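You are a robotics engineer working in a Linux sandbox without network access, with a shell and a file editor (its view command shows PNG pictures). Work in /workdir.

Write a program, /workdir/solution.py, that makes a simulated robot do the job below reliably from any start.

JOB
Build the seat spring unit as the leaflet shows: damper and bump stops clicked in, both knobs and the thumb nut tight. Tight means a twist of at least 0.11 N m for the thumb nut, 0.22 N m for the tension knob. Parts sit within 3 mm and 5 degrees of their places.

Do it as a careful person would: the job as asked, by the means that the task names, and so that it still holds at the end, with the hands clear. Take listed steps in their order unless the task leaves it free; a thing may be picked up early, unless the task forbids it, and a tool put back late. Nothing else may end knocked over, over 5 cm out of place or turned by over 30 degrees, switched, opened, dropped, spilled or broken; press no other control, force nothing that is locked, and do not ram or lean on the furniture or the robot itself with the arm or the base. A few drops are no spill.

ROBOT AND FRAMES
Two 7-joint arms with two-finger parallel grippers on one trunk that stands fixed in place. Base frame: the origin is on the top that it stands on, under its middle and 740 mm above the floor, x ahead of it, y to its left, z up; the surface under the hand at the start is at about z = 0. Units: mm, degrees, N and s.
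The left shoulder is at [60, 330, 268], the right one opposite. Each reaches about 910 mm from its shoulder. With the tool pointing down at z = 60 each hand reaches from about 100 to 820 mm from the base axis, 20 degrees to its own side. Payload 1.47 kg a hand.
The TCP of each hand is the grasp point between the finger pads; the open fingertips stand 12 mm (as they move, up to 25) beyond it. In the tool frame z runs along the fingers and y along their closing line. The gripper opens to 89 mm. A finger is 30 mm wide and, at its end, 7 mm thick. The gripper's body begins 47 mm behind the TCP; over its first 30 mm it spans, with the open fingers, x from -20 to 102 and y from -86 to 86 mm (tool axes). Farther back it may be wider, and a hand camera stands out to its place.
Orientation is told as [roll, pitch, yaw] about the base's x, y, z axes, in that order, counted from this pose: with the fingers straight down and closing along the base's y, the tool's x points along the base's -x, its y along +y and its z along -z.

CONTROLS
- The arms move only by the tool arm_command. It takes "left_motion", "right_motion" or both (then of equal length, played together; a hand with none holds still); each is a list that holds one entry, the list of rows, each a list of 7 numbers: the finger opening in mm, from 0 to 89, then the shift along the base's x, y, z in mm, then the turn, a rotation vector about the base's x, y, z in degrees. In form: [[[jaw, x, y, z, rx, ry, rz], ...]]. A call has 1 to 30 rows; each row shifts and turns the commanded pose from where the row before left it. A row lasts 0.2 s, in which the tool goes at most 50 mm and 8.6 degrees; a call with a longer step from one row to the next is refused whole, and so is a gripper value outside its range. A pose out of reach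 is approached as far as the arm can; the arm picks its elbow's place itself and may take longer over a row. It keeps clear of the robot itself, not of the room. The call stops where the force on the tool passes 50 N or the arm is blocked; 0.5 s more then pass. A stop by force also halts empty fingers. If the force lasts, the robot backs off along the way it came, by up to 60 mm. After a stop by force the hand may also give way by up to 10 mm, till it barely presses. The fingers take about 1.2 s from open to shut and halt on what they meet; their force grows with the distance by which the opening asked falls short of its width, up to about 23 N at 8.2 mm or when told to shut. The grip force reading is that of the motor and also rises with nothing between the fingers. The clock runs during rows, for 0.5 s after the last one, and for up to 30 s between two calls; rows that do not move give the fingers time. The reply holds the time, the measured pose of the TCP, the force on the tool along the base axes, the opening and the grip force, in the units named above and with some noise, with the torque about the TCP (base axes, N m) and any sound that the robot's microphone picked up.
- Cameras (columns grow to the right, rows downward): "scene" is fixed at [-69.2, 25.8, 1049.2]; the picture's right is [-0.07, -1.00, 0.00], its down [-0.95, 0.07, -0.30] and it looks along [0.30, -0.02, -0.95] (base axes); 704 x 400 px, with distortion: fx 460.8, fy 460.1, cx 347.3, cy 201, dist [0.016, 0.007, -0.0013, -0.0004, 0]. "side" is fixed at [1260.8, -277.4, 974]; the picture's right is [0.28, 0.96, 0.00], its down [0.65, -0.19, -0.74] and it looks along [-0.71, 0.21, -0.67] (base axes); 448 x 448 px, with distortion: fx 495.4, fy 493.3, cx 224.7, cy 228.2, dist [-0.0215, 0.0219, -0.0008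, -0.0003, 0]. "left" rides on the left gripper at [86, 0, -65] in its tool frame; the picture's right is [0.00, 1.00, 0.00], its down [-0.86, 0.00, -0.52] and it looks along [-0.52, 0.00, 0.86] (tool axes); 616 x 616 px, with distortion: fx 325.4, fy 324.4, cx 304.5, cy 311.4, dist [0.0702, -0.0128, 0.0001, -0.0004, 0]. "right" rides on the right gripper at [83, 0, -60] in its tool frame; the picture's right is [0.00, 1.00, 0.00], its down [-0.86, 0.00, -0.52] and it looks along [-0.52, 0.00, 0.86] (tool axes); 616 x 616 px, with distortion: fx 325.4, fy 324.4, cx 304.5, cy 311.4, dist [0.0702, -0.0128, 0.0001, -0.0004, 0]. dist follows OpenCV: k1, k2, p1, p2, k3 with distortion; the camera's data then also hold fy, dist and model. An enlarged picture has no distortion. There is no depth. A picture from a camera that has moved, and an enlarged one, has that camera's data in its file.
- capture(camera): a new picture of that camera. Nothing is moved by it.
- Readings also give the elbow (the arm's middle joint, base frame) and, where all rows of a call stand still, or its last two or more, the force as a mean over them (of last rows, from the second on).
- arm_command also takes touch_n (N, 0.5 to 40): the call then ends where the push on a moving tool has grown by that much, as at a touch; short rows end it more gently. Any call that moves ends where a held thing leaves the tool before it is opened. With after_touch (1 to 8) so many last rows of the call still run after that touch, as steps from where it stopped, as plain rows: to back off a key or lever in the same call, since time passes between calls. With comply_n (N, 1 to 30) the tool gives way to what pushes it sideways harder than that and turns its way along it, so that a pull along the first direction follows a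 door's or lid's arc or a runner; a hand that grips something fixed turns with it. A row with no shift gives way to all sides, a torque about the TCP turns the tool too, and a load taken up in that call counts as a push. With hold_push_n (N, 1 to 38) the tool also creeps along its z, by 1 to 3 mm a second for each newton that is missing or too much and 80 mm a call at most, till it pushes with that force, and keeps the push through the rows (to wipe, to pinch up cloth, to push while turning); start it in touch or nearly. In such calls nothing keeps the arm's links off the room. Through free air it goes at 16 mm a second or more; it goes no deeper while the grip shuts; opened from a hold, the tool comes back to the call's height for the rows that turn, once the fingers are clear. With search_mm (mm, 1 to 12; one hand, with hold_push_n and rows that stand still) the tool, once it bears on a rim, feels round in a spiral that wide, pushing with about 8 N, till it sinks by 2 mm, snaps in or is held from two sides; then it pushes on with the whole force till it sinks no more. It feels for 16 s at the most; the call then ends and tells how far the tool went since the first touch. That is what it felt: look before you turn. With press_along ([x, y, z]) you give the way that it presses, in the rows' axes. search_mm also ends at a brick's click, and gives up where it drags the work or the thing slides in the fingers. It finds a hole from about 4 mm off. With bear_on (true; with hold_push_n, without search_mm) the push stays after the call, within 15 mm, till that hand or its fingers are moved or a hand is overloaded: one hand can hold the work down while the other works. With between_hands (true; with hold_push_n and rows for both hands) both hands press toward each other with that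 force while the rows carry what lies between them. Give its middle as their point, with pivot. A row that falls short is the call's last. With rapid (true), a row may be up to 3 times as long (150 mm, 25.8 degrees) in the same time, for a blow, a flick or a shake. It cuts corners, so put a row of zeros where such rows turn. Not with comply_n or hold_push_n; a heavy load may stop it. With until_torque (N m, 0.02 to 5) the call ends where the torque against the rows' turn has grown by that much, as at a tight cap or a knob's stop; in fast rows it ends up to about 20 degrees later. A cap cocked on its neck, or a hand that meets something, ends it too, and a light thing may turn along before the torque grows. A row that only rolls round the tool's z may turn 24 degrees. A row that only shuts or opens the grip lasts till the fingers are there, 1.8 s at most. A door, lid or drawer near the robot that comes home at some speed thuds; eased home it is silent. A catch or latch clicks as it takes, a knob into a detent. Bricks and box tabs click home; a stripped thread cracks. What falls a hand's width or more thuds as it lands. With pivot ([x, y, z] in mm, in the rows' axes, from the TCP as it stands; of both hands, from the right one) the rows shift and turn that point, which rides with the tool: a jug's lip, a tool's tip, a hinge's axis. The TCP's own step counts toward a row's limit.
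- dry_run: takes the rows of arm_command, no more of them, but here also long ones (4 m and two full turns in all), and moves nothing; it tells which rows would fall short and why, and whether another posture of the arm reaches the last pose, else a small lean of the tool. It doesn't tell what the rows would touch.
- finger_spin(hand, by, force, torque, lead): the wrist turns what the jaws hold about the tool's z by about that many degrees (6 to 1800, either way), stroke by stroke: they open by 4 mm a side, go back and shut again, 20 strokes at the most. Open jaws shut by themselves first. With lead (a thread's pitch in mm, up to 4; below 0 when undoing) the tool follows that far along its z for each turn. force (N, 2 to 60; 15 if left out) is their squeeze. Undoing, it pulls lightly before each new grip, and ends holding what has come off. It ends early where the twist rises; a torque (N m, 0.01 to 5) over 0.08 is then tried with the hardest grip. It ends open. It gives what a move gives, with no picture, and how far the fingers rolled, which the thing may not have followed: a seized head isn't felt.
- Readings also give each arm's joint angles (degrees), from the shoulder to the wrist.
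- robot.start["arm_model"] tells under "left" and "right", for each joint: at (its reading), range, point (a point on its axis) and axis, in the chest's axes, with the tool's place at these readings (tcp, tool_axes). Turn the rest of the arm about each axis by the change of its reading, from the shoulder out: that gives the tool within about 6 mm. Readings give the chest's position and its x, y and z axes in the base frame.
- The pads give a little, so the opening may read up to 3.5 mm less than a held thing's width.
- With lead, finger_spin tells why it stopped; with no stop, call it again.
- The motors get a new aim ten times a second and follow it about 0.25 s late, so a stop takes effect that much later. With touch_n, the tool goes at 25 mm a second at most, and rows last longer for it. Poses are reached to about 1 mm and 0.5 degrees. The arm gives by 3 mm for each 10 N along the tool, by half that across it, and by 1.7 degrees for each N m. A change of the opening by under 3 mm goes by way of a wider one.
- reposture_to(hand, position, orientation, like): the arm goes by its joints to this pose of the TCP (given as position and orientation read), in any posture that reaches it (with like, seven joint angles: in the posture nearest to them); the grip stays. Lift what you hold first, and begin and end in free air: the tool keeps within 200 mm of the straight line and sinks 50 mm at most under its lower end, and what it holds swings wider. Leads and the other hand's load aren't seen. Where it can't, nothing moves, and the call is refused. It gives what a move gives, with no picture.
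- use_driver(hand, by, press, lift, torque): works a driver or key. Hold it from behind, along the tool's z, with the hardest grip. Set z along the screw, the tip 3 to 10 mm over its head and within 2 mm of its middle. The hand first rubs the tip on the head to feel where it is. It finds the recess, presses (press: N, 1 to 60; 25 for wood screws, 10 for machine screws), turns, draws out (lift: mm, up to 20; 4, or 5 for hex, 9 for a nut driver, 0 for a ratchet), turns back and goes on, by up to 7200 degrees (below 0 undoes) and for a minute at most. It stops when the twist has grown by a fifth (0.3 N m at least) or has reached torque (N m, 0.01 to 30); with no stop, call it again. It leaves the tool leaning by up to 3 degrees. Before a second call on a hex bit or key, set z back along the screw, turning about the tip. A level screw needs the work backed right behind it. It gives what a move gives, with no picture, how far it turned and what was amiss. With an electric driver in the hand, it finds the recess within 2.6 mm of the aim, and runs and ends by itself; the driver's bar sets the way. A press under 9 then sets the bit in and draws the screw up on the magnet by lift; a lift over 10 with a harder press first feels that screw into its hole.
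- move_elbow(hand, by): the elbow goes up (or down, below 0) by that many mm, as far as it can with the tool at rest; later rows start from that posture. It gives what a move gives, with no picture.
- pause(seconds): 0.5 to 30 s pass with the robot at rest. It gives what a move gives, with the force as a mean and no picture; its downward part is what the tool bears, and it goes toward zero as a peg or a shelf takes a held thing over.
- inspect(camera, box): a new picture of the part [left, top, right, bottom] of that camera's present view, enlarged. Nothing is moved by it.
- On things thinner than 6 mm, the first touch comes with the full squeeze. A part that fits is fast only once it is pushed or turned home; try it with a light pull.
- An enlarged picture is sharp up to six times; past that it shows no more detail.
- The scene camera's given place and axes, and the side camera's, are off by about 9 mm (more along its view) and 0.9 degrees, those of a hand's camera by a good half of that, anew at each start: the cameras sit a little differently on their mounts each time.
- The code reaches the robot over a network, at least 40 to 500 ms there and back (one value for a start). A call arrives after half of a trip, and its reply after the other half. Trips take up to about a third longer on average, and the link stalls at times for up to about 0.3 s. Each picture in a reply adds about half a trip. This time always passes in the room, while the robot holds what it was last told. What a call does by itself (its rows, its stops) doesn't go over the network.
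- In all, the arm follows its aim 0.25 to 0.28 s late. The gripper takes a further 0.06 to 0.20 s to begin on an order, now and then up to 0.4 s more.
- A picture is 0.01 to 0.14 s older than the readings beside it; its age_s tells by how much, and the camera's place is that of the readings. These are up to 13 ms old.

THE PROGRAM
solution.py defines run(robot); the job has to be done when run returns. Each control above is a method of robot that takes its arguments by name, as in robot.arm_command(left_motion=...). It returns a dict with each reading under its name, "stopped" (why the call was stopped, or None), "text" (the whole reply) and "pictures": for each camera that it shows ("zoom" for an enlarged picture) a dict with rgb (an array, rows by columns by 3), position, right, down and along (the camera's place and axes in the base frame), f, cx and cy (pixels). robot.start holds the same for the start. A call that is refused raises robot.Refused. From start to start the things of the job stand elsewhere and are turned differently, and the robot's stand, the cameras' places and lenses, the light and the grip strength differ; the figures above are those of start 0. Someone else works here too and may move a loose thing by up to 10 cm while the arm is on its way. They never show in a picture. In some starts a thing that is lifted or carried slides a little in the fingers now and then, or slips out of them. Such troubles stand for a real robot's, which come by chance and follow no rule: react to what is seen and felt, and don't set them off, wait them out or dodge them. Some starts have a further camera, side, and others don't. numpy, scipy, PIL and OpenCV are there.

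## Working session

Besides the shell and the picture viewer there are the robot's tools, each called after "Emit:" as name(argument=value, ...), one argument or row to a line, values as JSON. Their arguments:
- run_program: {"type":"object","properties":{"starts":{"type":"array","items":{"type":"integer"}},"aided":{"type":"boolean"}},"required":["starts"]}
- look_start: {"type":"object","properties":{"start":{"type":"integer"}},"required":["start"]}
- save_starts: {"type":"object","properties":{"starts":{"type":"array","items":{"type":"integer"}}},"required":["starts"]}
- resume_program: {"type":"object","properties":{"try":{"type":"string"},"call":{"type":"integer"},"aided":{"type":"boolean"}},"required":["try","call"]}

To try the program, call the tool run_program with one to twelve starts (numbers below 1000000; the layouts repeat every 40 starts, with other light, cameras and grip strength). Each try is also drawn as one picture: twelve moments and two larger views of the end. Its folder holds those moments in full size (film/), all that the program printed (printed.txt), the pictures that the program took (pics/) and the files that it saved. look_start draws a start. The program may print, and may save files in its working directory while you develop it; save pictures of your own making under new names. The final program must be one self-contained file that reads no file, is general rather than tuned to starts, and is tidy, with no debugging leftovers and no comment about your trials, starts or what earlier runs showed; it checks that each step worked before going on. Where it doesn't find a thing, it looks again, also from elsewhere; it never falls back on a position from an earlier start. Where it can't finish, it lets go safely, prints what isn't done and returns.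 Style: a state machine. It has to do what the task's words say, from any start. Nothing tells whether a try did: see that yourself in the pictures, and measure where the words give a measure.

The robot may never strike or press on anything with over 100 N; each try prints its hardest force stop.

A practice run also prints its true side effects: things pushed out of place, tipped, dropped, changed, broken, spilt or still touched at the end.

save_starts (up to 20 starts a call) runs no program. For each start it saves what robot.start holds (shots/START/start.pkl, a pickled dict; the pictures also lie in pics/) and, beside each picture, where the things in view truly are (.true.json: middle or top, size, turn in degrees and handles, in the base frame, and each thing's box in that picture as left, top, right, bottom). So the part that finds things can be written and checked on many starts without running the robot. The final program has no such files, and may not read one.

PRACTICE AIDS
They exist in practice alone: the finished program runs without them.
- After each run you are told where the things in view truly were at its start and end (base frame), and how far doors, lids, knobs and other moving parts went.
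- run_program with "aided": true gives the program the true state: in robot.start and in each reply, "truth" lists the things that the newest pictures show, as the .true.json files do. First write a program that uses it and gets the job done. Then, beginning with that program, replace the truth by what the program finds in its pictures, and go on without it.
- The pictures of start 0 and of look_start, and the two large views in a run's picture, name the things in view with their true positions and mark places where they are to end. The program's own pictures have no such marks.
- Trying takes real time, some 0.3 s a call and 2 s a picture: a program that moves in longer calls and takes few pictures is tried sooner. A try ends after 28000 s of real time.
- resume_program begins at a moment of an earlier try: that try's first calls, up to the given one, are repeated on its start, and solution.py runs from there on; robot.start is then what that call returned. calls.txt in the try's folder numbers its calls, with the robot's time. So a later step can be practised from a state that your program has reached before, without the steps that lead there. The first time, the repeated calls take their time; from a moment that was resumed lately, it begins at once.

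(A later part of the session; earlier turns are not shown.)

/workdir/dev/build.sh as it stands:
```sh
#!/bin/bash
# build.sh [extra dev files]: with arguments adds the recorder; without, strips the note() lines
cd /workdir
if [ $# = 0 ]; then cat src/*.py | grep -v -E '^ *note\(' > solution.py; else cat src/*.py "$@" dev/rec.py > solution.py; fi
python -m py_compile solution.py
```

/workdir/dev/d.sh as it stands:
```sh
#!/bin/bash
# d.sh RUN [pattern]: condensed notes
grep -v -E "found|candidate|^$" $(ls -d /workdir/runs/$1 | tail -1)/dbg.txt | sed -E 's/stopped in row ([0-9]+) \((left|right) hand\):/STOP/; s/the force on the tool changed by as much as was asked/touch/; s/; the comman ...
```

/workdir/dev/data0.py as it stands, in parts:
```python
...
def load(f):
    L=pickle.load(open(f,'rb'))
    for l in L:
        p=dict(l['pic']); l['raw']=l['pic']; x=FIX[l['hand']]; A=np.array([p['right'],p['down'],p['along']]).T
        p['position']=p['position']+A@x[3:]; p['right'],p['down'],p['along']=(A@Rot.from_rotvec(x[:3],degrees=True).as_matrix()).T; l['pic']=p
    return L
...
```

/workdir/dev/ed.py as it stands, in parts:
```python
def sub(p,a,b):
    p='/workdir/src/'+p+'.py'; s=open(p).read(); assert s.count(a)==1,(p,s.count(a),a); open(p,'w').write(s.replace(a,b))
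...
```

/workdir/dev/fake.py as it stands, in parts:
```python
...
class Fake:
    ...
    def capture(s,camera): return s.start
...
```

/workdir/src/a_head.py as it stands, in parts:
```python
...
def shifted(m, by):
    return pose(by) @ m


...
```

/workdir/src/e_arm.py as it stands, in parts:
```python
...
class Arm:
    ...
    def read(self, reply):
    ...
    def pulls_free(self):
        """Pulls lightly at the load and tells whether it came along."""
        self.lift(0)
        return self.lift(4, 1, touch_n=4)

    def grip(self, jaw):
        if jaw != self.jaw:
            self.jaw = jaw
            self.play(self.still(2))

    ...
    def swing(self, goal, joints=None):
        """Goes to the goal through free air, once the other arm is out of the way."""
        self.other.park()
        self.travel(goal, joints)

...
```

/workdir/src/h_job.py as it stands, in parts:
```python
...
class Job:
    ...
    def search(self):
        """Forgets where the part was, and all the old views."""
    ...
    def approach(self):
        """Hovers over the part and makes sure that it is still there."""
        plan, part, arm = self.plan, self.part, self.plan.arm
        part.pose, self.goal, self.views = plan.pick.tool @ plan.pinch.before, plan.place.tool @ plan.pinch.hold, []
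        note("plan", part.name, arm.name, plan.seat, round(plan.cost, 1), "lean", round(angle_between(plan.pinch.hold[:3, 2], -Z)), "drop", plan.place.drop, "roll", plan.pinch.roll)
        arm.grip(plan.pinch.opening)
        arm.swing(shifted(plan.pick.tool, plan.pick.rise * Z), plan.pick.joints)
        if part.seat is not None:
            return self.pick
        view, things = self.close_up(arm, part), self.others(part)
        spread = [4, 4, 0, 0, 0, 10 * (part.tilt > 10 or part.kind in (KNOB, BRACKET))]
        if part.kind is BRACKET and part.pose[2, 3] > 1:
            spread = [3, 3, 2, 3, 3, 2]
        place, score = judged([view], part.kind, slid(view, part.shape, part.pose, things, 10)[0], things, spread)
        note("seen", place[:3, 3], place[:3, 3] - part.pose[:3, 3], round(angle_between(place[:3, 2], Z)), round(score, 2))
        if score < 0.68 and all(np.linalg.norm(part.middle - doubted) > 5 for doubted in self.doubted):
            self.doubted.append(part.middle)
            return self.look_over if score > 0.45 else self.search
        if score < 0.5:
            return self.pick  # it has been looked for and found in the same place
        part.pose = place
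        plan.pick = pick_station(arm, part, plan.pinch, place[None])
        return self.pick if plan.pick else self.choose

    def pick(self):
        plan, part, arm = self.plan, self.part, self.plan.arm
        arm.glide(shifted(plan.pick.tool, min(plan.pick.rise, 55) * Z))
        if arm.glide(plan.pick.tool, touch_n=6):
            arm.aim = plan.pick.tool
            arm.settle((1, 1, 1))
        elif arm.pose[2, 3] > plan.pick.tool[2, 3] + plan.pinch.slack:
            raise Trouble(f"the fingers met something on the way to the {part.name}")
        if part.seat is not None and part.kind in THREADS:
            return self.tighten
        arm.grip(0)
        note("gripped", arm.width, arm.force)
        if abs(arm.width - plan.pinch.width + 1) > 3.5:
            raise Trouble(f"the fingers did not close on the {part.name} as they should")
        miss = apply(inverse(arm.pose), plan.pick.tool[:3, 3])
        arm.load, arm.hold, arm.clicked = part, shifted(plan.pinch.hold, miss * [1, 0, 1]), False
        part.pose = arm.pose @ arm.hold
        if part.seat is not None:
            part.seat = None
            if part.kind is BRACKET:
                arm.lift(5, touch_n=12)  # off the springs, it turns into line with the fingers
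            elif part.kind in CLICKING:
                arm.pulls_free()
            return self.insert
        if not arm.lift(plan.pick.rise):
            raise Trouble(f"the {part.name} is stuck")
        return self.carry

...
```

```bash
cd /workdir && cat > solution.py <<'E'
def run(robot):
    s = robot.start
    h = "right"
    print(s[f"{h}_position"], s[f"{h}_orientation"], "w", s[f"{h}_width"], "F", s[f"{h}_ft_force"], s.get("heard"), s["stopped"])
    print(s["text"].split("chest axes")[1][55:])
    print([(t["centre"], t["foot_top_z"], t["tilt"]) for t in robot.capture(camera=h)["truth"] if "stop" in t["name"]])
E
python - <<'E'
import pickle,glob
# how the pushes ended in the logged runs: height before/after, and whether the snap came
for d in sorted(glob.glob('runs/029_start*')):
    L=pickle.load(open(d+'/log.pkl','rb'))
    for i,(n,k,r) in enumerate(L):
        if n=='arm_command' and k.get('touch_n')==19:
            h='left' if 'left_motion' in k else 'right'
            z=[t['foot_top_z'][0] for _,_,q in L[i:i+5] if q.get('pictures') for t in q.get('truth',[]) if t['name']=='bump stop' and abs(t['centre'][0]-r[h+'_position'][0])+abs(t['centre'][1]-r[h+'_position'][1])<25]
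            if z: print(d[-3:],i,'dz',round(r[h+'_position'][2]-L[i-1][2][h+'_position'][2],1),r[h+'_ft_force'],'stop' if r['stopped'] else '-',r.get('heard'),'foot',z[:1])
E
```

```text
154 117 dz -0.3 [-3.7, 0.6, 3.4] stop snap foot [3.0]
163 124 dz -1.2 [0.2, -1.1, 0.9] stop None foot [3.0]
163 142 dz 0.0 [-5.0, -7.7, 16.5] - None foot [3.0]
164 99 dz -0.8 [-7.1, 2.9, 18.4] - snap foot [3.0]
164 121 dz -0.1 [-1.0, 0.3, 1.8] stop None foot [4.0]
164 135 dz -1.4 [-0.8, 1.8, 11.9] - snap foot [3.0]
165 104 dz -1.2 [-5.2, 1.4, 16.2] - snap foot [3.0]
165 128 dz 0.1 [-0.1, -0.7, 2.5] stop None foot [4.0]
165 142 dz -1.2 [-9.8, -5.4, 19.1] - snap foot [3.0]
169 96 dz -0.6 [0.1, -0.5, 1.2] stop snap foot [3.0]
173 124 dz 0.1 [-1.2, -0.2, 0.8] stop None foot [4.0]
173 136 dz -0.8 [-3.7, -4.6, 15.2] - snap foot [3.0]
179 220 dz -0.9 [-7.2, 4.2, 12.6] - snap foot [3.0]
```

Emit:
resume_program(
  try="031_start273",
  call=118,
  aided=true,
)

```text
start 273: the program ran to its end; ended at 263 s after 1 calls; force stops 0; side effects: unit base is still touched; unit stop is still touched; picture: runs/034_start273/film.png
truly, at the start (base frame, mm): spring unit base middle [412.0, -26.0, 64.0], turned 108.0 degrees; seat bracket middle [169.0, 26.0, 19.0], turned -71.0 degrees; rubber buffer middle [624.0, -378.0, 6.0], turned 61.0 degrees; spring cup middle [166.0, 230.0, 10.0], turned -36.0 degrees; coil spring middle [402.0, 226.0, 36.0], turned -91.0 degrees; guide bush middle [330.0, -300.0, 14.0], turned 178.0 degrees; spring cup middle [532.0, 211.0, 10.0], turned 80.0 degrees; coil spring middle [374.0, 356.0, 36.0], turned 18.0 degrees; guide bush middle [375.0, -464.0, 14.0], turned -7.0 degrees; damper middle [449.0, -394.0, 55.0], turned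 -94.0 degrees; thumb nut middle [251.0, -238.0, 9.0], turned 126.0 degrees; bump stop middle [73.0, -217.0, 24.0], turned 9.0 degrees; tension knob middle [369.0, -534.0, 12.0], turned -2.0 degrees; bump stop middle [321.0, -347.0, 24.0], turned 147.0 degrees; tension knob middle [175.0, -233.0, 12.0], turned 12.0 degrees; parts rack middle [427.0, -337.0, 9.0], turned -94.0 degrees
truly, at the end (base frame, mm): spring unit base middle [412.0, -26.0, 64.0], turned 108.0 degrees; seat bracket middle [169.0, 26.0, 19.0], turned -71.0 degrees; rubber buffer middle [624.0, -378.0, 6.0], turned 61.0 degrees; spring cup middle [166.0, 230.0, 10.0], turned -36.0 degrees; coil spring middle [402.0, 226.0, 36.0], turned -91.0 degrees; guide bush middle [330.0, -300.0, 14.0], turned 178.0 degrees; spring cup middle [532.0, 211.0, 10.0], turned 80.0 degrees; coil spring middle [374.0, 356.0, 36.0], turned 18.0 degrees; guide bush middle [375.0, -464.0, 14.0], turned -7.0 degrees; damper middle [412.0, -26.0, 67.0], turned -15.0 degrees; thumb nut middle [251.0, -238.0, 9.0], turned 126.0 degrees; bump stop middle [427.0, -72.0, 27.0], turned 132.0 degrees; tension knob middle [369.0, -534.0, 12.0], turned -2.0 degrees; bump stop middle [397.0, 19.0, 27.0], turned -29.0 degrees; tension knob middle [175.0, -233.0, 12.0], turned 12.0 degrees; bracket rest middle [231.0, 21.0, 6.0], turned -80.0 degrees
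[410.4, -77.2, 41.2] [0.3, -38.2, 18.1] w 24.0 F [-1.5, -1.6, 2.9] None stopped in row 6 (right hand): the force on the tool changed by as much as was asked; the commanded pose now lies on the row's line, as far along as the tool got
topped in row 6 (right hand): the force on the tool changed by as much as was asked; the commanded pose now lies on the row's line, as far along as the tool got
[([427.0, -72.0, 27.0], [4.0, 51.0], 0), ([397.0, 19.0, 27.0], [3.0, 50.0], 0)]
```

```bash
cd /workdir && cp dev/clean_030.py solution.py && python - <<'E'
import pickle
L=pickle.load(open('runs/029_start163/log.pkl','rb'))
for i in [*range(120,126),*range(137,144),*range(151,157)]:
    n,k,r=L[i]
    if n!='arm_command': continue
    h='left' if 'left_motion' in k else 'right'
    rows=k[h+'_motion'][0]
    print(i,h[0],'t',k.get('touch_n'),'jaw',round(rows[0][0]),'dz',round(sum(x[3] for x in rows),1),r[h+'_position'],r[h+'_ft_force'],r[h+'_torque'],'STOP' if r['stopped'] else '',r.get('heard'))
E
```

```text
120 r t None jaw 0 dz 0.0 [379.5, 108.2, 62.7] [-0.3, -1.1, -0.5] [-0.01, 0.02, -0.03]  None
121 r t 9 jaw 0 dz -15.5 [380.5, 109.1, 54.1] [-0.9, -0.2, 2.2] [-0.05, 0.07, -0.03] STOP None
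122 r t 9 jaw 0 dz -7.7 [380.4, 109.1, 53.3] [0.6, -1.3, -0.6] [-0.02, -0.01, 0.01] STOP None
123 r t 9 jaw 0 dz -6.9 [380.1, 109.1, 48.1] [-0.2, -0.7, 2.4] [-0.19, 0.0, -0.03]  None
124 r t 19 jaw 0 dz -7.0 [379.8, 109.1, 46.9] [0.2, -1.1, 0.9] [-0.01, 0.0, 0.03] STOP None
125 r t None jaw 36 dz 0.0 [380.6, 109.9, 47.0] [1.0, 0.4, -0.2] [-0.01, 0.01, 0.03]  None
137 r t None jaw 36 dz -1.0 [379.2, 101.5, 42.0] [-0.1, -0.6, 0.5] [0.01, -0.02, 0.02]  None
138 r t None jaw 0 dz 0.0 [380.0, 101.8, 42.5] [2.2, 2.0, -0.3] [0.0, 0.04, -0.02]  snap
139 r t None jaw 0 dz 0.6 [380.0, 101.8, 42.5] [2.8, 1.2, 0.1] [0.0, 0.02, 0.03]  None
140 r t 4 jaw 0 dz 4.0 [380.0, 101.8, 42.5] [0.9, -0.1, -1.2] [-0.01, 0.02, 0.01] STOP None
141 r t 9 jaw 0 dz -1.0 [380.0, 101.9, 42.5] [-1.2, -0.9, 3.9] [-0.01, 0.0, -0.04]  None
142 r t 19 jaw 0 dz -7.0 [380.1, 101.9, 42.5] [-5.0, -7.7, 16.5] [-0.16, 0.13, 0.0]  None
143 r t None jaw 36 dz 0.0 [380.0, 101.8, 42.5] [0.1, 0.5, -0.2] [0.02, 0.0, 0.0]  None
151 l t 6 jaw 36 dz -55.0 [379.3, 101.4, 41.5] [0.0, -0.5, 0.4] [0.02, 0.0, 0.04]  None
152 l t None jaw 0 dz 0.0 [379.6, 101.1, 41.8] [0.8, 0.8, 0.4] [0.04, -0.03, 0.02]  pop
153 l t None jaw 0 dz -0.1 [379.6, 101.1, 41.8] [2.2, -0.2, -0.4] [0.0, -0.03, 0.0]  None
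154 l t 4 jaw 0 dz 4.0 [379.7, 101.8, 46.2] [2.0, -0.6, -1.5] [-0.01, -0.07, 0.03]  None
155 l t 9 jaw 0 dz -5.0 [379.9, 101.0, 42.5] [2.6, -0.8, 2.0] [-0.04, 0.06, -0.03]  snap
156 l t None jaw 36 dz 0.0 [378.7, 101.5, 42.2] [-0.3, -0.2, 0.2] [-0.05, -0.02, -0.02]  None
```

```bash
cd /workdir; python - <<'E'
import pickle,glob,re
for d in sorted(glob.glob('runs/0[12]*_start*')):
    if int(d[5:8])<13: continue
    try: L=pickle.load(open(d+'/log.pkl','rb'))
    except Exception as e: continue
    pops=[i for i,(n,a,r) in enumerate(L) if 'pop' in str(r.get('heard'))]
    if not pops: continue
    txt=open(d+'/dbg.txt').read().split('\n')
    print(d,[(i,r['heard']) for i,(n,a,r) in enumerate(L) if re.search('pop|snap',str(r.get('heard')))])
    for i in pops:
        n,k,r=L[i]; h='left' if 'left_motion' in k or k.get('hand')=='left' else 'right'
        rows=k.get(h+'_motion',[[[0]*7]])[0]
        before=[l for l in txt if l.startswith('[') and int(l[1:].split()[0])<=i]
        print('   ',i,n,k.get('touch_n'),'jaw',round(rows[0][0]),'dz',round(sum(x[3] for x in rows),1),r[h+'_position'],'|',[l for l in before if ' plan ' in l][-1][:60],'|',before[-1][:50])
E
```

```text
runs/017_start23 [(83, 'snap'), (101, 'snap'), (121, 'snap, thud'), (134, 'pop'), (151, 'snap')]
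    134 arm_command 8.899999999999999 jaw 0 dz -16.0 [380.3, -0.9, 40.7] | [125 305s] plan bump stop right 48 1.0 lean 0 drop 0 | [134 322s] pushed [ 0.6  0.5 -0.3] [-2.2 -2.4  0.6
runs/020_start0 [(75, 'snap'), (98, 'snap'), (120, 'snap'), (121, 'pop')]
    121 arm_command None jaw 36 dz 0.0 [282.6, 3.8, 41.4] | [101 214s] plan bump stop right -48 11.6 lean 30 drop 0 | [120 248s] pushed [ 1.  -0.1  0.8] [-2.  -7.  21.6
runs/020_start20 [(72, 'snap'), (97, 'snap'), (121, 'snap'), (122, 'pop')]
    122 arm_command None jaw 36 dz 0.0 [427.4, -17.5, 46.8] | [100 205s] plan bump stop right 48 6.0 lean 16 drop 0 | [121 246s] pushed [0.2 0.6 0.1] [ 2.1 -8.1  3.3] T
runs/026_start118 [(94, 'snap'), (119, 'snap'), (167, 'snap'), (168, 'pop')]
    168 arm_command None jaw 36 dz 0.0 [370.5, -19.7, 41.2] | [144 322s] plan bump stop right 48 11.4 lean 30 drop 0 roll  | [167 368s] pushed [-0.1  0.   0.3] [-1.2  0.4  0.8
runs/029_start163 [(76, 'snap'), (97, 'snap'), (138, 'snap'), (152, 'pop'), (155, 'snap')]
    152 arm_command None jaw 0 dz 0.0 [379.6, 101.1, 41.8] | [145 304s] plan bump stop left -48 1.2 lean 0 drop 0 roll 0. | [152 320s] gripped 23.8 [0.8 0.8 0.4]
```

```bash
cd /workdir && python - <<'E'
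exec(open('dev/ed.py').read())
sub('h_job','''        arm.load, arm.hold, arm.clicked = part, shifted(plan.pinch.hold, miss * [1, 0, 1]), False
''','''        arm.load, arm.hold = part, shifted(plan.pinch.hold, miss * [1, 0, 1])
''')
sub('h_job','''            elif part.kind in CLICKING:
                arm.pulls_free()
            return self.insert
''','''            elif part.kind in CLICKING and not arm.clicked:  # the closing fingers may click it in
                arm.pulls_free()
            return self.release if arm.clicked else self.insert
''')
sub('h_job','''        arm.grip(plan.pinch.opening)
        arm.swing(shifted(plan.pick.tool, plan.pick.rise * Z), plan.pick.joints)
        if part.seat is not None:
''','''        arm.clicked = False
        arm.grip(plan.pinch.opening)
        arm.swing(shifted(plan.pick.tool, plan.pick.rise * Z), plan.pick.joints)
        if part.seat is not None:
''')
E
echo "029_start163 132 choose" > dev/resume.txt
cat > dev/stop_after_stops.py <<'E'

_next = Job.next_kind
Job.next_kind = lambda self: _next(self) if _next(self) in CLICKING else None
E
bash dev/build.sh dev/resume.py dev/dbg.py dev/stop_after_stops.py; grep -n "def look" -A22 src/e_arm.py
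```

```text
393:    def look(self, point=None, size=None):
394-        """A picture from the hand's camera; with a point, an enlarged one of so many mm round it."""
395-        if point is None:
396-            picture = self.robot.capture(camera=self.name)["pictures"][self.name]
397-        else:
398-            whole = self.robot.start["pictures"][self.name]
399-            local = apply(inverse(self.pose @ self.mount), point)
400-            middle = local[:2] / local[2] * whole["f"] + [whole["cx"], whole["cy"]]
401-            width = len(whole["rgb"])
402-            half = np.clip(size / 2 / local[2] * whole["f"], width / 12, width / 2)
403-            middle = np.clip(middle, half, width - half)
404-            box = np.round(np.r_[middle - half, middle + half]).astype(int).tolist()
405-            picture = self.robot.inspect(camera=self.name, box=box)["pictures"]["zoom"]
406-        return View(picture, self)
```

Emit:
resume_program(
  try="029_start163",
  call=132,
  aided=true,
)

```text
start 163: the program ran to its end; ended at 308 s after 12 calls; force stops 0; side effects: none; picture: runs/035_start163/film.png
truly, at the start (base frame, mm): spring unit base middle [380.0, 150.0, 64.0], turned -90.0 degrees; seat bracket middle [126.0, 191.0, 14.0], turned 165.0 degrees; rubber buffer middle [234.0, -10.0, 6.0], turned -164.0 degrees; spring cup middle [397.0, 449.0, 10.0], turned 162.0 degrees; coil spring middle [205.0, 378.0, 36.0], turned -43.0 degrees; guide bush middle [587.0, -125.0, 14.0], turned -9.0 degrees; spring cup middle [346.0, 578.0, 10.0], turned -129.0 degrees; coil spring middle [249.0, 466.0, 36.0], turned -134.0 degrees; guide bush middle [214.0, -125.0, 14.0], turned -116.0 degrees; damper middle [438.0, -224.0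, 55.0], turned -96.0 degrees; thumb nut middle [290.0, -29.0, 9.0], turned 96.0 degrees; bump stop middle [481.0, 180.0, 24.0], turned 173.0 degrees; tension knob middle [281.0, -129.0, 12.0], turned 170.0 degrees; bump stop middle [175.0, -199.0, 24.0], turned 134.0 degrees; tension knob middle [296.0, -215.0, 12.0], turned 89.0 degrees; parts rack middle [418.0, -167.0, 9.0], turned -96.0 degrees
truly, at the end (base frame, mm): spring unit base middle [380.0, 150.0, 64.0], turned -90.0 degrees; seat bracket middle [126.0, 191.0, 14.0], turned 165.0 degrees; rubber buffer middle [234.0, -10.0, 6.0], turned -164.0 degrees; spring cup middle [397.0, 449.0, 10.0], turned 162.0 degrees; coil spring middle [205.0, 378.0, 36.0], turned -43.0 degrees; guide bush middle [587.0, -125.0, 14.0], turned -9.0 degrees; spring cup middle [346.0, 578.0, 10.0], turned -129.0 degrees; coil spring middle [249.0, 466.0, 36.0], turned -134.0 degrees; guide bush middle [214.0, -125.0, 14.0], turned -116.0 degrees; damper middle [380.0, 150.0, 67.0], turned -20.0 degrees; thumb nut middle [290.0, -29.0, 9.0], turned 96.0 degrees; bump stop middle [380.0, 198.0, 27.0], turned -78.0 degrees; tension knob middle [281.0, -129.0, 12.0], turned 170.0 degrees; bump stop middle [380.0, 102.0, 27.0], turned -1.0 degrees; tension knob middle [296.0, -215.0, 12.0], turned 89.0 degrees
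not done: 2 x spring cup
not done: 2 x spring
not done: 1 x bracket
not done: 2 x guide bush
not done: 2 x tension knob
not done: 1 x rubber buffer
not done: 1 x thumb nut
calls 13 real 13 cpu 2 MB 152 began 23:12:30
```

```bash
cd /workdir && bash dev/d.sh 035_start163 150; python - <<'E'
import pickle,glob
L=pickle.load(open('runs/035_start163/log.pkl','rb'))
print([(i,n,r['heard']) for i,(n,k,r) in enumerate(L) if r.get('heard')])
# are sounds ever reported in replies that the arm does not read, or late?
import collections; C=collections.Counter()
for d in glob.glob('runs/02[5-9]_start*'):
    for n,k,r in pickle.load(open(d+'/log.pkl','rb')):
        if r.get('heard'): C[n,r['heard']]+=1
print(C)
E
bash dev/build.sh && diff dev/clean_030.py solution.py; awk 'length>120' solution.py | wc -l; cp solution.py dev/clean_036.py; md5sum solution.py
```

```text
[0 281s] plan bump stop right -48 0.9 lean 0 drop 0 roll 0.0
[7 297s] gripped 23.9 [3.1 1.1 -0.3]
[10 300s] check [0.3 0.7 -1.2] 0.71
[(7, 'arm_command', 'snap')]
Counter({('arm_command', 'snap'): 132, ('arm_command', 'thud'): 70, ('reposture_to', 'thud'): 5, ('arm_command', 'pop'): 2, ('arm_command', 'thud, thud'): 1})
2146a2147
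>         arm.clicked = False
2179c2180
<         arm.load, arm.hold, arm.clicked = part, shifted(plan.pinch.hold, miss * [1, 0, 1]), False
---
>         arm.load, arm.hold = part, shifted(plan.pinch.hold, miss * [1, 0, 1])
2185c2186
<             elif part.kind in CLICKING:
---
>             elif part.kind in CLICKING and not arm.clicked:  # the closing fingers may click it in
2187c2188
<             return self.insert
---
>             return self.release if arm.clicked else self.insert
0
9df7094573d7f72662aebaaf48a3dfd4  solution.py
```

Emit:
run_program(
  starts=[313,300,301,304,305,308,309,310,282,283,284],
)

```text
start 313: the program ran to its end; ended at 1309 s after 455 calls; force stops 0; side effects: none; picture: runs/036_start313/film.png
truly, at the start (base frame, mm): spring unit base middle [412.0, -26.0, 64.0], turned 108.0 degrees; seat bracket middle [169.0, 26.0, 19.0], turned -71.0 degrees; rubber buffer middle [624.0, -378.0, 6.0], turned 61.0 degrees; spring cup middle [166.0, 230.0, 10.0], turned -36.0 degrees; coil spring middle [402.0, 226.0, 36.0], turned -91.0 degrees; guide bush middle [330.0, -300.0, 14.0], turned 178.0 degrees; spring cup middle [532.0, 211.0, 10.0], turned 80.0 degrees; coil spring middle [374.0, 356.0, 36.0], turned 18.0 degrees; guide bush middle [375.0, -464.0, 14.0], turned -7.0 degrees; damper middle [449.0, -394.0, 55.0], turned -94.0 degrees; thumb nut middle [251.0, -238.0, 9.0], turned 126.0 degrees; bump stop middle [73.0, -217.0, 24.0], turned 9.0 degrees; tension knob middle [369.0, -534.0, 12.0], turned -2.0 degrees; bump stop middle [321.0, -347.0, 24.0], turned 147.0 degrees; tension knob middle [175.0, -233.0, 12.0], turned 12.0 degrees; leaflet middle [625.0, -59.0, 133.0], turned -89.0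 degrees
truly, at the end (base frame, mm): spring unit base middle [412.0, -26.0, 64.0], turned 108.0 degrees; seat bracket middle [412.0, -26.0, 101.0], turned -72.0 degrees; rubber buffer middle [412.0, -26.0, 100.0], turned 125.0 degrees; spring cup middle [443.0, -121.0, 21.0], turned -164.0 degrees; coil spring middle [382.0, 70.0, 53.0], turned -12.0 degrees; guide bush middle [444.0, -122.0, 94.0], turned 107.0 degrees; spring cup middle [381.0, 69.0, 21.0], turned -71.0 degrees; coil spring middle [442.0, -119.0, 53.0], turned 63.0 degrees; guide bush middle [380.0, 69.0, 94.0], turned 26.0 degrees; damper middle [412.0, -26.0, 67.0], turned -27.0 degrees; thumb nut middle [412.0, -26.0, 114.0], turned 62.0 degrees; bump stop middle [427.0, -72.0, 27.0], turned 128.0 degrees; tension knob middle [443.0, -121.0, 119.0], turned -30.0 degrees; bump stop middle [397.0, 19.0, 27.0], turned -30.0 degrees; tension knob middle [380.0, 69.0, 119.0], turned -117.0 degrees
pick: the part slipped out of the fingers
carry: the part slipped out of the fingers

start 300: the program ran to its end; ended at 1332 s after 448 calls; force stops 0; side effects: none; picture: runs/036_start300/film.png
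truly, at the start (base frame, mm): spring unit base middle [432.0, -59.0, 64.0], turned 99.0 degrees; seat bracket middle [187.0, -97.0, 21.0], turned -13.0 degrees; rubber buffer middle [356.0, -403.0, 6.0], turned -44.0 degrees; spring cup middle [172.0, 153.0, 10.0], turned -11.0 degrees; coil spring middle [249.0, 121.0, 36.0], turned 9.0 degrees; guide bush middle [532.0, -274.0, 14.0], turned -71.0 degrees; spring cup middle [402.0, 348.0, 10.0], turned 151.0 degrees; coil spring middle [462.0, 247.0, 36.0], turned -94.0 degrees; guide bush middle [456.0, -484.0, 14.0], turned -91.0 degrees; damper middle [473.0, -401.0, 55.0], turned -89.0 degrees; thumb nut middle [575.0, -488.0, 9.0], turned -20.0 degrees; bump stop middle [210.0, -441.0, 24.0], turned -134.0 degrees; tension knob middle [179.0, -220.0, 12.0], turned 89.0 degrees; bump stop middle [267.0, -332.0, 24.0], turned -9.0 degrees; tension knob middle [213.0, -296.0, 12.0], turned 17.0 degrees; parts rack middle [445.0, -347.0, 9.0], turned -89.0 degrees
truly, at the end (base frame, mm): spring unit base middle [432.0, -59.0, 64.0], turned 99.0 degrees; seat bracket middle [431.0, -60.0, 101.0], turned -81.0 degrees; rubber buffer middle [432.0, -60.0, 100.0], turned -108.0 degrees; spring cup middle [449.0, -157.0, 21.0], turned -32.0 degrees; coil spring middle [416.0, 40.0, 53.0], turned 109.0 degrees; guide bush middle [416.0, 39.0, 94.0], turned 30.0 degrees; spring cup middle [416.0, 39.0, 21.0], turned 163.0 degrees; coil spring middle [449.0, -156.0, 53.0], turned -39.0 degrees; guide bush middle [447.0, -158.0, 94.0], turned -66.0 degrees; damper middle [432.0, -59.0, 67.0], turned -35.0 degrees; thumb nut middle [432.0, -59.0, 114.0], turned 23.0 degrees; bump stop middle [424.0, -12.0, 27.0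], turned -5.0 degrees; tension knob middle [416.0, 39.0, 119.0], turned -66.0 degrees; bump stop middle [440.0, -107.0, 27.0], turned -120.0 degrees; tension knob middle [448.0, -158.0, 119.0], turned -98.0 degrees

start 301: the program ran to its end; ended at 1368 s after 422 calls; force stops 0; side effects: none; picture: runs/036_start301/film.png
truly, at the start (base frame, mm): spring unit base middle [330.0, 0.0, 64.0], turned -90.0 degrees; seat bracket middle [210.0, -5.0, 24.0], turned -82.0 degrees; rubber buffer middle [490.0, -372.0, 6.0], turned 108.0 degrees; spring cup middle [212.0, 381.0, 10.0], turned 118.0 degrees; coil spring middle [400.0, 189.0, 36.0], turned -48.0 degrees; guide bush middle [83.0, -70.0, 14.0], turned 31.0 degrees; spring cup middle [484.0, 304.0, 10.0], turned 24.0 degrees; coil spring middle [259.0, 265.0, 36.0], turned -79.0 degrees; guide bush middle [429.0, -145.0, 14.0], turned 144.0 degrees; damper middle [396.0, -355.0, 55.0], turned -90.0 degrees; thumb nut middle [205.0, -274.0, 9.0], turned 6.0 degrees; bump stop middle [371.0, -178.0, 24.0], turned -20.0 degrees; tension knob middle [222.0, -205.0, 12.0], turned -142.0 degrees; bump stop middle [208.0, -329.0, 24.0], turned -172.0 degrees; tension knob middle [99.0, -191.0, 12.0], turned 80.0 degrees; leaflet middle [585.0, 26.0, 133.0], turned -93.0 degrees
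truly, at the end (base frame, mm): spring unit base middle [330.0, 0.0, 64.0], turned -90.0 degrees; seat bracket middle [330.0, 0.0, 101.0], turned -90.0 degrees; rubber buffer middle [330.0, 0.0, 100.0], turned -41.0 degrees; spring cup middle [330.0, -100.0, 21.0], turned 124.0 degrees; coil spring middle [332.0, 101.0, 53.0], turned -48.0 degrees; guide bush middle [330.0, -100.0, 94.0], turned 32.0 degrees; spring cup middle [331.0, 100.0, 21.0], turned 21.0 degrees; coil spring middle [329.0, -100.0, 53.0], turned -108.0 degrees; guide bush middle [331.0, 100.0, 94.0], turned -66.0 degrees; damper middle [330.0, 0.0, 67.0], turned -30.0 degrees; thumb nut middle [330.0, 0.0, 114.0], turned -158.0 degrees; bump stop middle [330.0, 48.0, 27.0], turned 130.0 degrees; tension knob middle [330.0, 100.0, 119.0], turned 105.0 degrees; bump stop middle [330.0, -48.0, 27.0], turned -172.0 degrees; tension knob middle [330.0, -100.0, 119.0], turned -108.0 degrees
carry: the part slipped out of the fingers

start 304: the program ran to its end; ended at 1290 s after 433 calls; force stops 0; side effects: none; picture: runs/036_start304/film.png
truly, at the start (base frame, mm): spring unit base middle [380.0, 50.0, 64.0], turned -90.0 degrees; seat bracket middle [229.0, 305.0, 12.0], turned 78.0 degrees; rubber buffer middle [416.0, -398.0, 6.0], turned -13.0 degrees; spring cup middle [171.0, 122.0, 10.0], turned 145.0 degrees; coil spring middle [443.0, 395.0, 36.0], turned -76.0 degrees; guide bush middle [133.0, -64.0, 14.0], turned -48.0 degrees; spring cup middle [378.0, 275.0, 10.0], turned 102.0 degrees; coil spring middle [449.0, 493.0, 36.0], turned -103.0 degrees; guide bush middle [273.0, -191.0, 14.0], turned -40.0 degrees; damper middle [446.0, -305.0,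 55.0], turned -90.0 degrees; thumb nut middle [338.0, -125.0, 9.0], turned -154.0 degrees; bump stop middle [254.0, -62.0, 24.0], turned -51.0 degrees; tension knob middle [158.0, -162.0, 12.0], turned -59.0 degrees; bump stop middle [557.0, -266.0, 24.0], turned 28.0 degrees; tension knob middle [257.0, -297.0, 12.0], turned -31.0 degrees; parts rack middle [420.0, -250.0, 9.0], turned -90.0 degrees
truly, at the end (base frame, mm): spring unit base middle [380.0, 50.0, 64.0], turned -90.0 degrees; seat bracket middle [380.0, 50.0, 101.0], turned 90.0 degrees; rubber buffer middle [380.0, 49.0, 100.0], turned 137.0 degrees; spring cup middle [380.0, -50.0, 21.0], turned 68.0 degrees; coil spring middle [379.0, 148.0, 53.0], turned -46.0 degrees; guide bush middle [380.0, -50.0, 94.0], turned 117.0 degrees; spring cup middle [380.0, 149.0, 21.0], turned -141.0 degrees; coil spring middle [379.0, -51.0, 53.0], turned -88.0 degrees; guide bush middle [380.0, 150.0, 94.0], turned -70.0 degrees; damper middle [380.0, 50.0, 67.0], turned -45.0 degrees; thumb nut middle [380.0, 50.0, 114.0], turned -172.0 degrees; bump stop middle [380.0, 98.0, 27.0], turned -171.0 degrees; tension knob middle [380.0, -50.0, 119.0], turned 173.0 degrees; bump stop middle [380.0, 2.0, 27.0], turned 88.0 degrees; tension knob middle [380.0, 150.0, 119.0], turned 120.0 degrees
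pick: the fingers did not close on the guide bush as they should

start 305: the program ran to its end; ended at 1581 s after 551 calls; force stops 0; side effects: none; picture: runs/036_start305/film.png
truly, at the start (base frame, mm): spring unit base middle [380.0, -200.0, 64.0], turned -90.0 degrees; seat bracket middle [264.0, -241.0, 24.0], turned -97.0 degrees; rubber buffer middle [286.0, -537.0, 6.0], turned 78.0 degrees; spring cup middle [462.0, 8.0, 10.0], turned -94.0 degrees; coil spring middle [480.0, -182.0, 36.0], turned 68.0 degrees; guide bush middle [491.0, -558.0, 14.0], turned -17.0 degrees; spring cup middle [290.0, 207.0, 10.0], turned -126.0 degrees; coil spring middle [441.0, 182.0, 36.0], turned -148.0 degrees; guide bush middle [428.0, -409.0, 14.0], turned 161.0 degrees; damper middle [404.0, -609.0, 55.0], turned -99.0 degrees; thumb nut middle [160.0, -216.0, 9.0], turned 176.0 degrees; bump stop middle [478.0, -342.0, 24.0], turned 179.0 degrees; tension knob middle [194.0, -451.0, 12.0], turned -48.0 degrees; bump stop middle [189.0, -523.0, 24.0], turned -31.0 degrees; tension knob middle [182.0, -54.0, 12.0], turned -32.0 degrees; leaflet middle [639.0, -200.0, 133.0], turned -90.0 degrees
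truly, at the end (base frame, mm): spring unit base middle [380.0, -200.0, 64.0], turned -90.0 degrees; seat bracket middle [380.0, -200.0, 101.0], turned -90.0 degrees; rubber buffer middle [380.0, -200.0, 100.0], turned 153.0 degrees; spring cup middle [379.0, -100.0, 21.0], turned -88.0 degrees; coil spring middle [379.0, -302.0, 53.0], turned 82.0 degrees; guide bush middle [380.0, -300.0, 94.0], turned 90.0 degrees; spring cup middle [380.0, -301.0, 21.0], turned -15.0 degrees; coil spring middle [378.0, -100.0, 53.0], turned -58.0 degrees; guide bush middle [380.0, -100.0, 94.0], turned 12.0 degrees; damper middle [380.0, -200.0, 67.0], turned -48.0 degrees; thumb nut middle [380.0, -200.0, 114.0], turned 12.0 degrees; bump stop middle [380.0, -152.0, 27.0], turned -16.0 degrees; tension knob middle [380.0, -300.0, 119.0], turned -162.0 degrees; bump stop middle [380.0, -248.0, 27.0], turned -151.0 degrees; tension knob middle [380.0, -100.0, 119.0], turned 105.0 degrees
line_up: the part slipped out of the fingers
the damper is not in its place
a damper is missing
carry: the part slipped out of the fingers

start 308: the program ran to its end; ended at 1143 s after 399 calls; force stops 0; side effects: none; picture: runs/036_start308/film.png
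truly, at the start (base frame, mm): spring unit base middle [360.0, 177.0, 64.0], turned 92.0 degrees; seat bracket middle [188.0, 154.0, 14.0], turned -73.0 degrees; rubber buffer middle [230.0, -221.0, 6.0], turned -162.0 degrees; spring cup middle [516.0, 446.0, 10.0], turned 134.0 degrees; coil spring middle [468.0, 257.0, 36.0], turned -11.0 degrees; guide bush middle [454.0, -46.0, 14.0], turned -176.0 degrees; spring cup middle [414.0, 375.0, 10.0], turned 83.0 degrees; coil spring middle [188.0, 346.0, 36.0], turned 157.0 degrees; guide bush middle [588.0, -258.0, 14.0], turned -83.0 degrees; damper middle [531.0, -319.0, 55.0], turned -82.0 degrees; thumb nut middle [224.0, -356.0, 9.0], turned 69.0 degrees; bump stop middle [269.0, -267.0, 24.0], turned -88.0 degrees; tension knob middle [337.0, -106.0, 12.0], turned 129.0 degrees; bump stop middle [393.0, -26.0, 24.0], turned 48.0 degrees; tension knob middle [165.0, -87.0, 12.0], turned -127.0 degrees; leaflet middle [644.0, 52.0, 133.0], turned -90.0 degrees
truly, at the end (base frame, mm): spring unit base middle [360.0, 177.0, 64.0], turned 92.0 degrees; seat bracket middle [360.0, 177.0, 101.0], turned 93.0 degrees; rubber buffer middle [360.0, 177.0, 100.0], turned 156.0 degrees; spring cup middle [355.0, 276.0, 21.0], turned 99.0 degrees; coil spring middle [366.0, 76.0, 53.0], turned 21.0 degrees; guide bush middle [365.0, 77.0, 94.0], turned 6.0 degrees; spring cup middle [365.0, 77.0, 21.0], turned -35.0 degrees; coil spring middle [355.0, 275.0, 53.0], turned 85.0 degrees; guide bush middle [356.0, 277.0, 94.0], turned -55.0 degrees; damper middle [360.0, 177.0, 67.0], turned -34.0 degrees; thumb nut middle [360.0, 177.0, 114.0], turned -30.0 degrees; bump stop middle [362.0, 129.0, 27.0], turned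 -116.0 degrees; tension knob middle [364.0, 77.0, 119.0], turned 122.0 degrees; bump stop middle [358.0, 225.0, 27.0], turned 140.0 degrees; tension knob middle [356.0, 277.0, 119.0], turned -94.0 degrees

start 309: the program ran to its end; ended at 1146 s after 388 calls; force stops 0; side effects: none; picture: runs/036_start309/film.png
truly, at the start (base frame, mm): spring unit base middle [397.0, 159.0, 64.0], turned -89.0 degrees; seat bracket middle [169.0, 174.0, 14.0], turned -155.0 degrees; rubber buffer middle [103.0, -90.0, 6.0], turned 98.0 degrees; spring cup middle [119.0, 485.0, 10.0], turned -179.0 degrees; coil spring middle [323.0, 387.0, 36.0], turned -45.0 degrees; guide bush middle [546.0, -151.0, 14.0], turned 171.0 degrees; spring cup middle [479.0, 477.0, 10.0], turned 4.0 degrees; coil spring middle [416.0, 379.0, 36.0], turned 37.0 degrees; guide bush middle [352.0, -14.0, 14.0], turned 169.0 degrees; damper middle [446.0, -211.0, 55.0], turned -88.0 degrees; thumb nut middle [279.0, 8.0, 9.0], turned 122.0 degrees; bump stop middle [349.0, -340.0, 24.0], turned -56.0 degrees; tension knob middle [301.0, -124.0, 12.0], turned 106.0 degrees; bump stop middle [574.0, -210.0, 24.0], turned -41.0 degrees; tension knob middle [176.0, 51.0, 12.0], turned 56.0 degrees; parts rack middle [418.0, -157.0, 9.0], turned -88.0 degrees
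truly, at the end (base frame, mm): spring unit base middle [397.0, 159.0, 64.0], turned -89.0 degrees; seat bracket middle [397.0, 159.0, 101.0], turned -89.0 degrees; rubber buffer middle [397.0, 158.0, 100.0], turned 114.0 degrees; spring cup middle [398.0, 59.0, 21.0], turned 102.0 degrees; coil spring middle [397.0, 59.0, 53.0], turned -149.0 degrees; guide bush middle [399.0, 59.0, 94.0], turned 8.0 degrees; spring cup middle [395.0, 258.0, 21.0], turned -16.0 degrees; coil spring middle [396.0, 257.0, 53.0], turned 8.0 degrees; guide bush middle [396.0, 258.0, 94.0], turned 4.0 degrees; damper middle [397.0, 159.0, 67.0], turned 18.0 degrees; thumb nut middle [397.0, 159.0, 114.0], turned -160.0 degrees; bump stop middle [398.0, 111.0, 27.0], turned 20.0 degrees; tension knob middle [395.0, 259.0, 119.0], turned 164.0 degrees; bump stop middle [396.0, 207.0, 27.0], turned 95.0 degrees; tension knob middle [398.0, 59.0, 119.0], turned -44.0 degrees

start 310: the program ran to its end; ended at 1195 s after 384 calls; force stops 0; side effects: none; picture: runs/036_start310/film.png
truly, at the start (base frame, mm): spring unit base middle [380.0, 150.0, 64.0], turned -90.0 degrees; seat bracket middle [137.0, 145.0, 19.0], turned 178.0 degrees; rubber buffer middle [452.0, -264.0, 6.0], turned 38.0 degrees; spring cup middle [317.0, 379.0, 10.0], turned -83.0 degrees; coil spring middle [206.0, 418.0, 36.0], turned 110.0 degrees; guide bush middle [190.0, 49.0, 14.0], turned 101.0 degrees; spring cup middle [490.0, 423.0, 10.0], turned -162.0 degrees; coil spring middle [326.0, 482.0, 36.0], turned 44.0 degrees; guide bush middle [270.0, -104.0, 14.0], turned -33.0 degrees; damper middle [447.0, -200.0, 55.0], turned -91.0 degrees; thumb nut middle [264.0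, 50.0, 9.0], turned -62.0 degrees; bump stop middle [344.0, -25.0, 24.0], turned -120.0 degrees; tension knob middle [225.0, -233.0, 12.0], turned -4.0 degrees; bump stop middle [230.0, -33.0, 24.0], turned -45.0 degrees; tension knob middle [137.0, -65.0, 12.0], turned -64.0 degrees; leaflet middle [603.0, 127.0, 133.0], turned -88.0 degrees
truly, at the end (base frame, mm): spring unit base middle [380.0, 150.0, 64.0], turned -90.0 degrees; seat bracket middle [381.0, 150.0, 101.0], turned 90.0 degrees; rubber buffer middle [380.0, 150.0, 100.0], turned -141.0 degrees; spring cup middle [380.0, 249.0, 21.0], turned 156.0 degrees; coil spring middle [379.0, 51.0, 53.0], turned -12.0 degrees; guide bush middle [381.0, 250.0, 94.0], turned -125.0 degrees; spring cup middle [380.0, 50.0, 21.0], turned -163.0 degrees; coil spring middle [380.0, 249.0, 53.0], turned 59.0 degrees; guide bush middle [380.0, 50.0, 94.0], turned -108.0 degrees; damper middle [380.0, 150.0, 67.0], turned -1.0 degrees; thumb nut middle [380.0, 150.0, 114.0], turned 20.0 degrees; bump stop middle [380.0, 102.0, 27.0], turned -91.0 degrees; tension knob middle [380.0, 50.0, 119.0], turned -130.0 degrees; bump stop middle [380.0, 198.0, 27.0], turned 180.0 degrees; tension knob middle [380.0, 250.0, 119.0], turned 146.0 degrees
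pick: the fingers did not close on the spring cup as they should

start 282: the program ran to its end; ended at 1224 s after 411 calls; force stops 0; side effects: none; picture: runs/036_start282/film.png
truly, at the start (base frame, mm): spring unit base middle [389.0, 19.0, 64.0], turned 75.0 degrees; seat bracket middle [150.0, 112.0, 14.0], turned -11.0 degrees; rubber buffer middle [199.0, -242.0, 6.0], turned 140.0 degrees; spring cup middle [237.0, 441.0, 10.0], turned 92.0 degrees; coil spring middle [457.0, 450.0, 36.0], turned -132.0 degrees; guide bush middle [535.0, -377.0, 14.0], turned 21.0 degrees; spring cup middle [430.0, 297.0, 10.0], turned 176.0 degrees; coil spring middle [396.0, 225.0, 36.0], turned 77.0 degrees; guide bush middle [314.0, -197.0, 14.0], turned 130.0 degrees; damper middle [452.0, -315.0, 55.0], turned -88.0 degrees; thumb nut middle [148.0, -160.0, 9.0], turned -159.0 degrees; bump stop middle [533.0, -318.0, 24.0], turned -145.0 degrees; tension knob middle [266.0, -354.0, 12.0], turned -122.0 degrees; bump stop middle [157.0, -54.0, 24.0], turned -25.0 degrees; tension knob middle [238.0, -173.0, 12.0], turned 179.0 degrees; leaflet middle [620.0, 34.0, 133.0], turned -97.0 degrees
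truly, at the end (base frame, mm): spring unit base middle [389.0, 19.0, 64.0], turned 75.0 degrees; seat bracket middle [389.0, 20.0, 101.0], turned -105.0 degrees; rubber buffer middle [389.0, 18.0, 100.0], turned 34.0 degrees; spring cup middle [363.0, -77.0, 21.0], turned -38.0 degrees; coil spring middle [363.0, -77.0, 53.0], turned -132.0 degrees; guide bush middle [416.0, 115.0, 94.0], turned -130.0 degrees; spring cup middle [415.0, 115.0, 21.0], turned 28.0 degrees; coil spring middle [415.0, 116.0, 53.0], turned 122.0 degrees; guide bush middle [363.0, -77.0, 94.0], turned 9.0 degrees; damper middle [389.0, 19.0, 67.0], turned -43.0 degrees; thumb nut middle [389.0, 19.0, 114.0], turned 31.0 degrees; bump stop middle [402.0, 65.0, 27.0], turned 170.0 degrees; tension knob middle [362.0, -77.0, 119.0], turned 121.0 degrees; bump stop middle [376.0, -27.0, 27.0], turned 50.0 degrees; tension knob middle [415.0, 115.0, 119.0], turned 150.0 degrees

start 283: the program ran to its end; ended at 1235 s after 393 calls; force stops 0; side effects: none; picture: runs/036_start283/film.png
truly, at the start (base frame, mm): spring unit base middle [380.0, 150.0, 64.0], turned -90.0 degrees; seat bracket middle [126.0, 191.0, 14.0], turned 165.0 degrees; rubber buffer middle [234.0, -10.0, 6.0], turned -164.0 degrees; spring cup middle [397.0, 449.0, 10.0], turned 162.0 degrees; coil spring middle [205.0, 378.0, 36.0], turned -43.0 degrees; guide bush middle [587.0, -125.0, 14.0], turned -9.0 degrees; spring cup middle [346.0, 578.0, 10.0], turned -129.0 degrees; coil spring middle [249.0, 466.0, 36.0], turned -134.0 degrees; guide bush middle [214.0, -125.0, 14.0], turned -116.0 degrees; damper middle [438.0, -224.0, 55.0], turned -96.0 degrees; thumb nut middle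 [290.0, -29.0, 9.0], turned 96.0 degrees; bump stop middle [481.0, 180.0, 24.0], turned 173.0 degrees; tension knob middle [281.0, -129.0, 12.0], turned 170.0 degrees; bump stop middle [175.0, -199.0, 24.0], turned 134.0 degrees; tension knob middle [296.0, -215.0, 12.0], turned 89.0 degrees; parts rack middle [418.0, -167.0, 9.0], turned -96.0 degrees
truly, at the end (base frame, mm): spring unit base middle [380.0, 150.0, 64.0], turned -90.0 degrees; seat bracket middle [379.0, 149.0, 101.0], turned -90.0 degrees; rubber buffer middle [379.0, 149.0, 100.0], turned -163.0 degrees; spring cup middle [380.0, 249.0, 21.0], turned -166.0 degrees; coil spring middle [379.0, 50.0, 53.0], turned -147.0 degrees; guide bush middle [380.0, 49.0, 94.0], turned 157.0 degrees; spring cup middle [379.0, 50.0, 21.0], turned -122.0 degrees; coil spring middle [380.0, 248.0, 53.0], turned 106.0 degrees; guide bush middle [380.0, 249.0, 94.0], turned -24.0 degrees; damper middle [380.0, 150.0, 67.0], turned -6.0 degrees; thumb nut middle [380.0, 150.0, 114.0], turned 156.0 degrees; bump stop middle [380.0, 198.0, 27.0], turned 173.0 degrees; tension knob middle [380.0, 250.0, 119.0], turned -45.0 degrees; bump stop middle [380.0, 102.0, 27.0], turned -1.0 degrees; tension knob middle [380.0, 50.0, 119.0], turned -45.0 degrees

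start 284: the program ran to its end; ended at 1217 s after 377 calls; force stops 0; side effects: none; picture: runs/036_start284/film.png
truly, at the start (base frame, mm): spring unit base middle [380.0, 50.0, 64.0], turned -90.0 degrees; seat bracket middle [178.0, 192.0, 12.0], turned 74.0 degrees; rubber buffer middle [602.0, -263.0, 6.0], turned 21.0 degrees; spring cup middle [455.0, 449.0, 10.0], turned 35.0 degrees; coil spring middle [397.0, 235.0, 36.0], turned 179.0 degrees; guide bush middle [140.0, -89.0, 14.0], turned 8.0 degrees; spring cup middle [194.0, 407.0, 10.0], turned 140.0 degrees; coil spring middle [572.0, 355.0, 36.0], turned 29.0 degrees; guide bush middle [506.0, -348.0, 14.0], turned -125.0 degrees; damper middle [473.0, -253.0, 55.0], turned -85.0 degrees; thumb nut middle [369.0, -421.0, 9.0], turned 25.0 degrees; bump stop middle [74.0, -45.0, 24.0], turned -160.0 degrees; tension knob middle [242.0, -331.0, 12.0], turned -38.0 degrees; bump stop middle [333.0, -313.0, 24.0], turned -96.0 degrees; tension knob middle [319.0, -131.0, 12.0], turned 111.0 degrees; parts rack middle [442.0, -201.0, 9.0], turned -85.0 degrees
truly, at the end (base frame, mm): spring unit base middle [380.0, 50.0, 64.0], turned -90.0 degrees; seat bracket middle [380.0, 50.0, 101.0], turned -90.0 degrees; rubber buffer middle [380.0, 50.0, 100.0], turned 67.0 degrees; spring cup middle [379.0, 149.0, 21.0], turned 56.0 degrees; coil spring middle [379.0, 149.0, 53.0], turned -121.0 degrees; guide bush middle [380.0, -50.0, 94.0], turned -172.0 degrees; spring cup middle [379.0, -51.0, 21.0], turned -39.0 degrees; coil spring middle [379.0, -50.0, 53.0], turned 59.0 degrees; guide bush middle [379.0, 150.0, 94.0], turned 100.0 degrees; damper middle [380.0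, 50.0, 67.0], turned -115.0 degrees; thumb nut middle [380.0, 50.0, 114.0], turned 69.0 degrees; bump stop middle [380.0, 2.0, 27.0], turned 65.0 degrees; tension knob middle [380.0, -50.0, 119.0], turned -165.0 degrees; bump stop middle [380.0, 98.0, 27.0], turned 54.0 degrees; tension knob middle [380.0, 150.0, 119.0], turned 118.0 degrees
the bump stop has not clicked in
```

```bash
cd /workdir && md5sum solution.py dev/clean_036.py runs/036_start*/solution.py | awk '{print $1}' | sort | uniq -c; grep -c -E "note\(|open\(|pickle|truth" solution.py; for d in runs/036_start*; do echo "${d: -3}: slips $(grep -c slipped $d/printed.txt), empty grips $(grep -c 'did not close' $d/printed.txt), unclicked $(grep -c 'not clicked' $d/printed.txt), not done $(grep -c 'not done' $d/printed.txt)"; done; python - <<'E'
import glob,cv2,numpy as np,os
tiles=[]
for d in sorted(glob.glob('runs/036_start*')):
    im=cv2.imread(sorted(glob.glob(d+'/film/*.png'))[-1])
    hsv=cv2.cvtColor(im,cv2.COLOR_BGR2HSV)
    m=((hsv[...,0]>50)&(hsv[...,0]<85)&(hsv[...,1]>70)&(hsv[...,2]>40)).astype(np.uint8)
    n,l,s,c=cv2.connectedComponentsWithStats(cv2.dilate(m,np.ones((7,7))))
    x,y=c[1+s[1:,4].argmax()].astype(int)
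    p=cv2.copyMakeBorder(im,120,120,120,120,cv2.BORDER_CONSTANT)[y+120-70:y+120+70,x+120-100:x+120+100]
    p=cv2.resize(p,(340,238),interpolation=cv2.INTER_CUBIC); cv2.putText(p,d[-3:],(4,16),0,.55,(255,0,255),2); tiles.append(p)
tiles.append(np.zeros_like(tiles[0]))
cv2.imwrite('pics/m.png',np.vstack([np.hstack(tiles[i:i+4]) for i in (0,4,8)]))
E
```

```text
     13 9df7094573d7f72662aebaaf48a3dfd4
0
282: slips 0, empty grips 0, unclicked 0, not done 0
283: slips 0, empty grips 0, unclicked 0, not done 0
284: slips 0, empty grips 0, unclicked 1, not done 0
300: slips 0, empty grips 0, unclicked 0, not done 0
301: slips 1, empty grips 0, unclicked 0, not done 0
304: slips 0, empty grips 1, unclicked 0, not done 0
305: slips 2, empty grips 0, unclicked 0, not done 0
308: slips 0, empty grips 0, unclicked 0, not done 0
309: slips 0, empty grips 0, unclicked 0, not done 0
310: slips 0, empty grips 1, unclicked 0, not done 0
313: slips 2, empty grips 0, unclicked 0, not done 0
```

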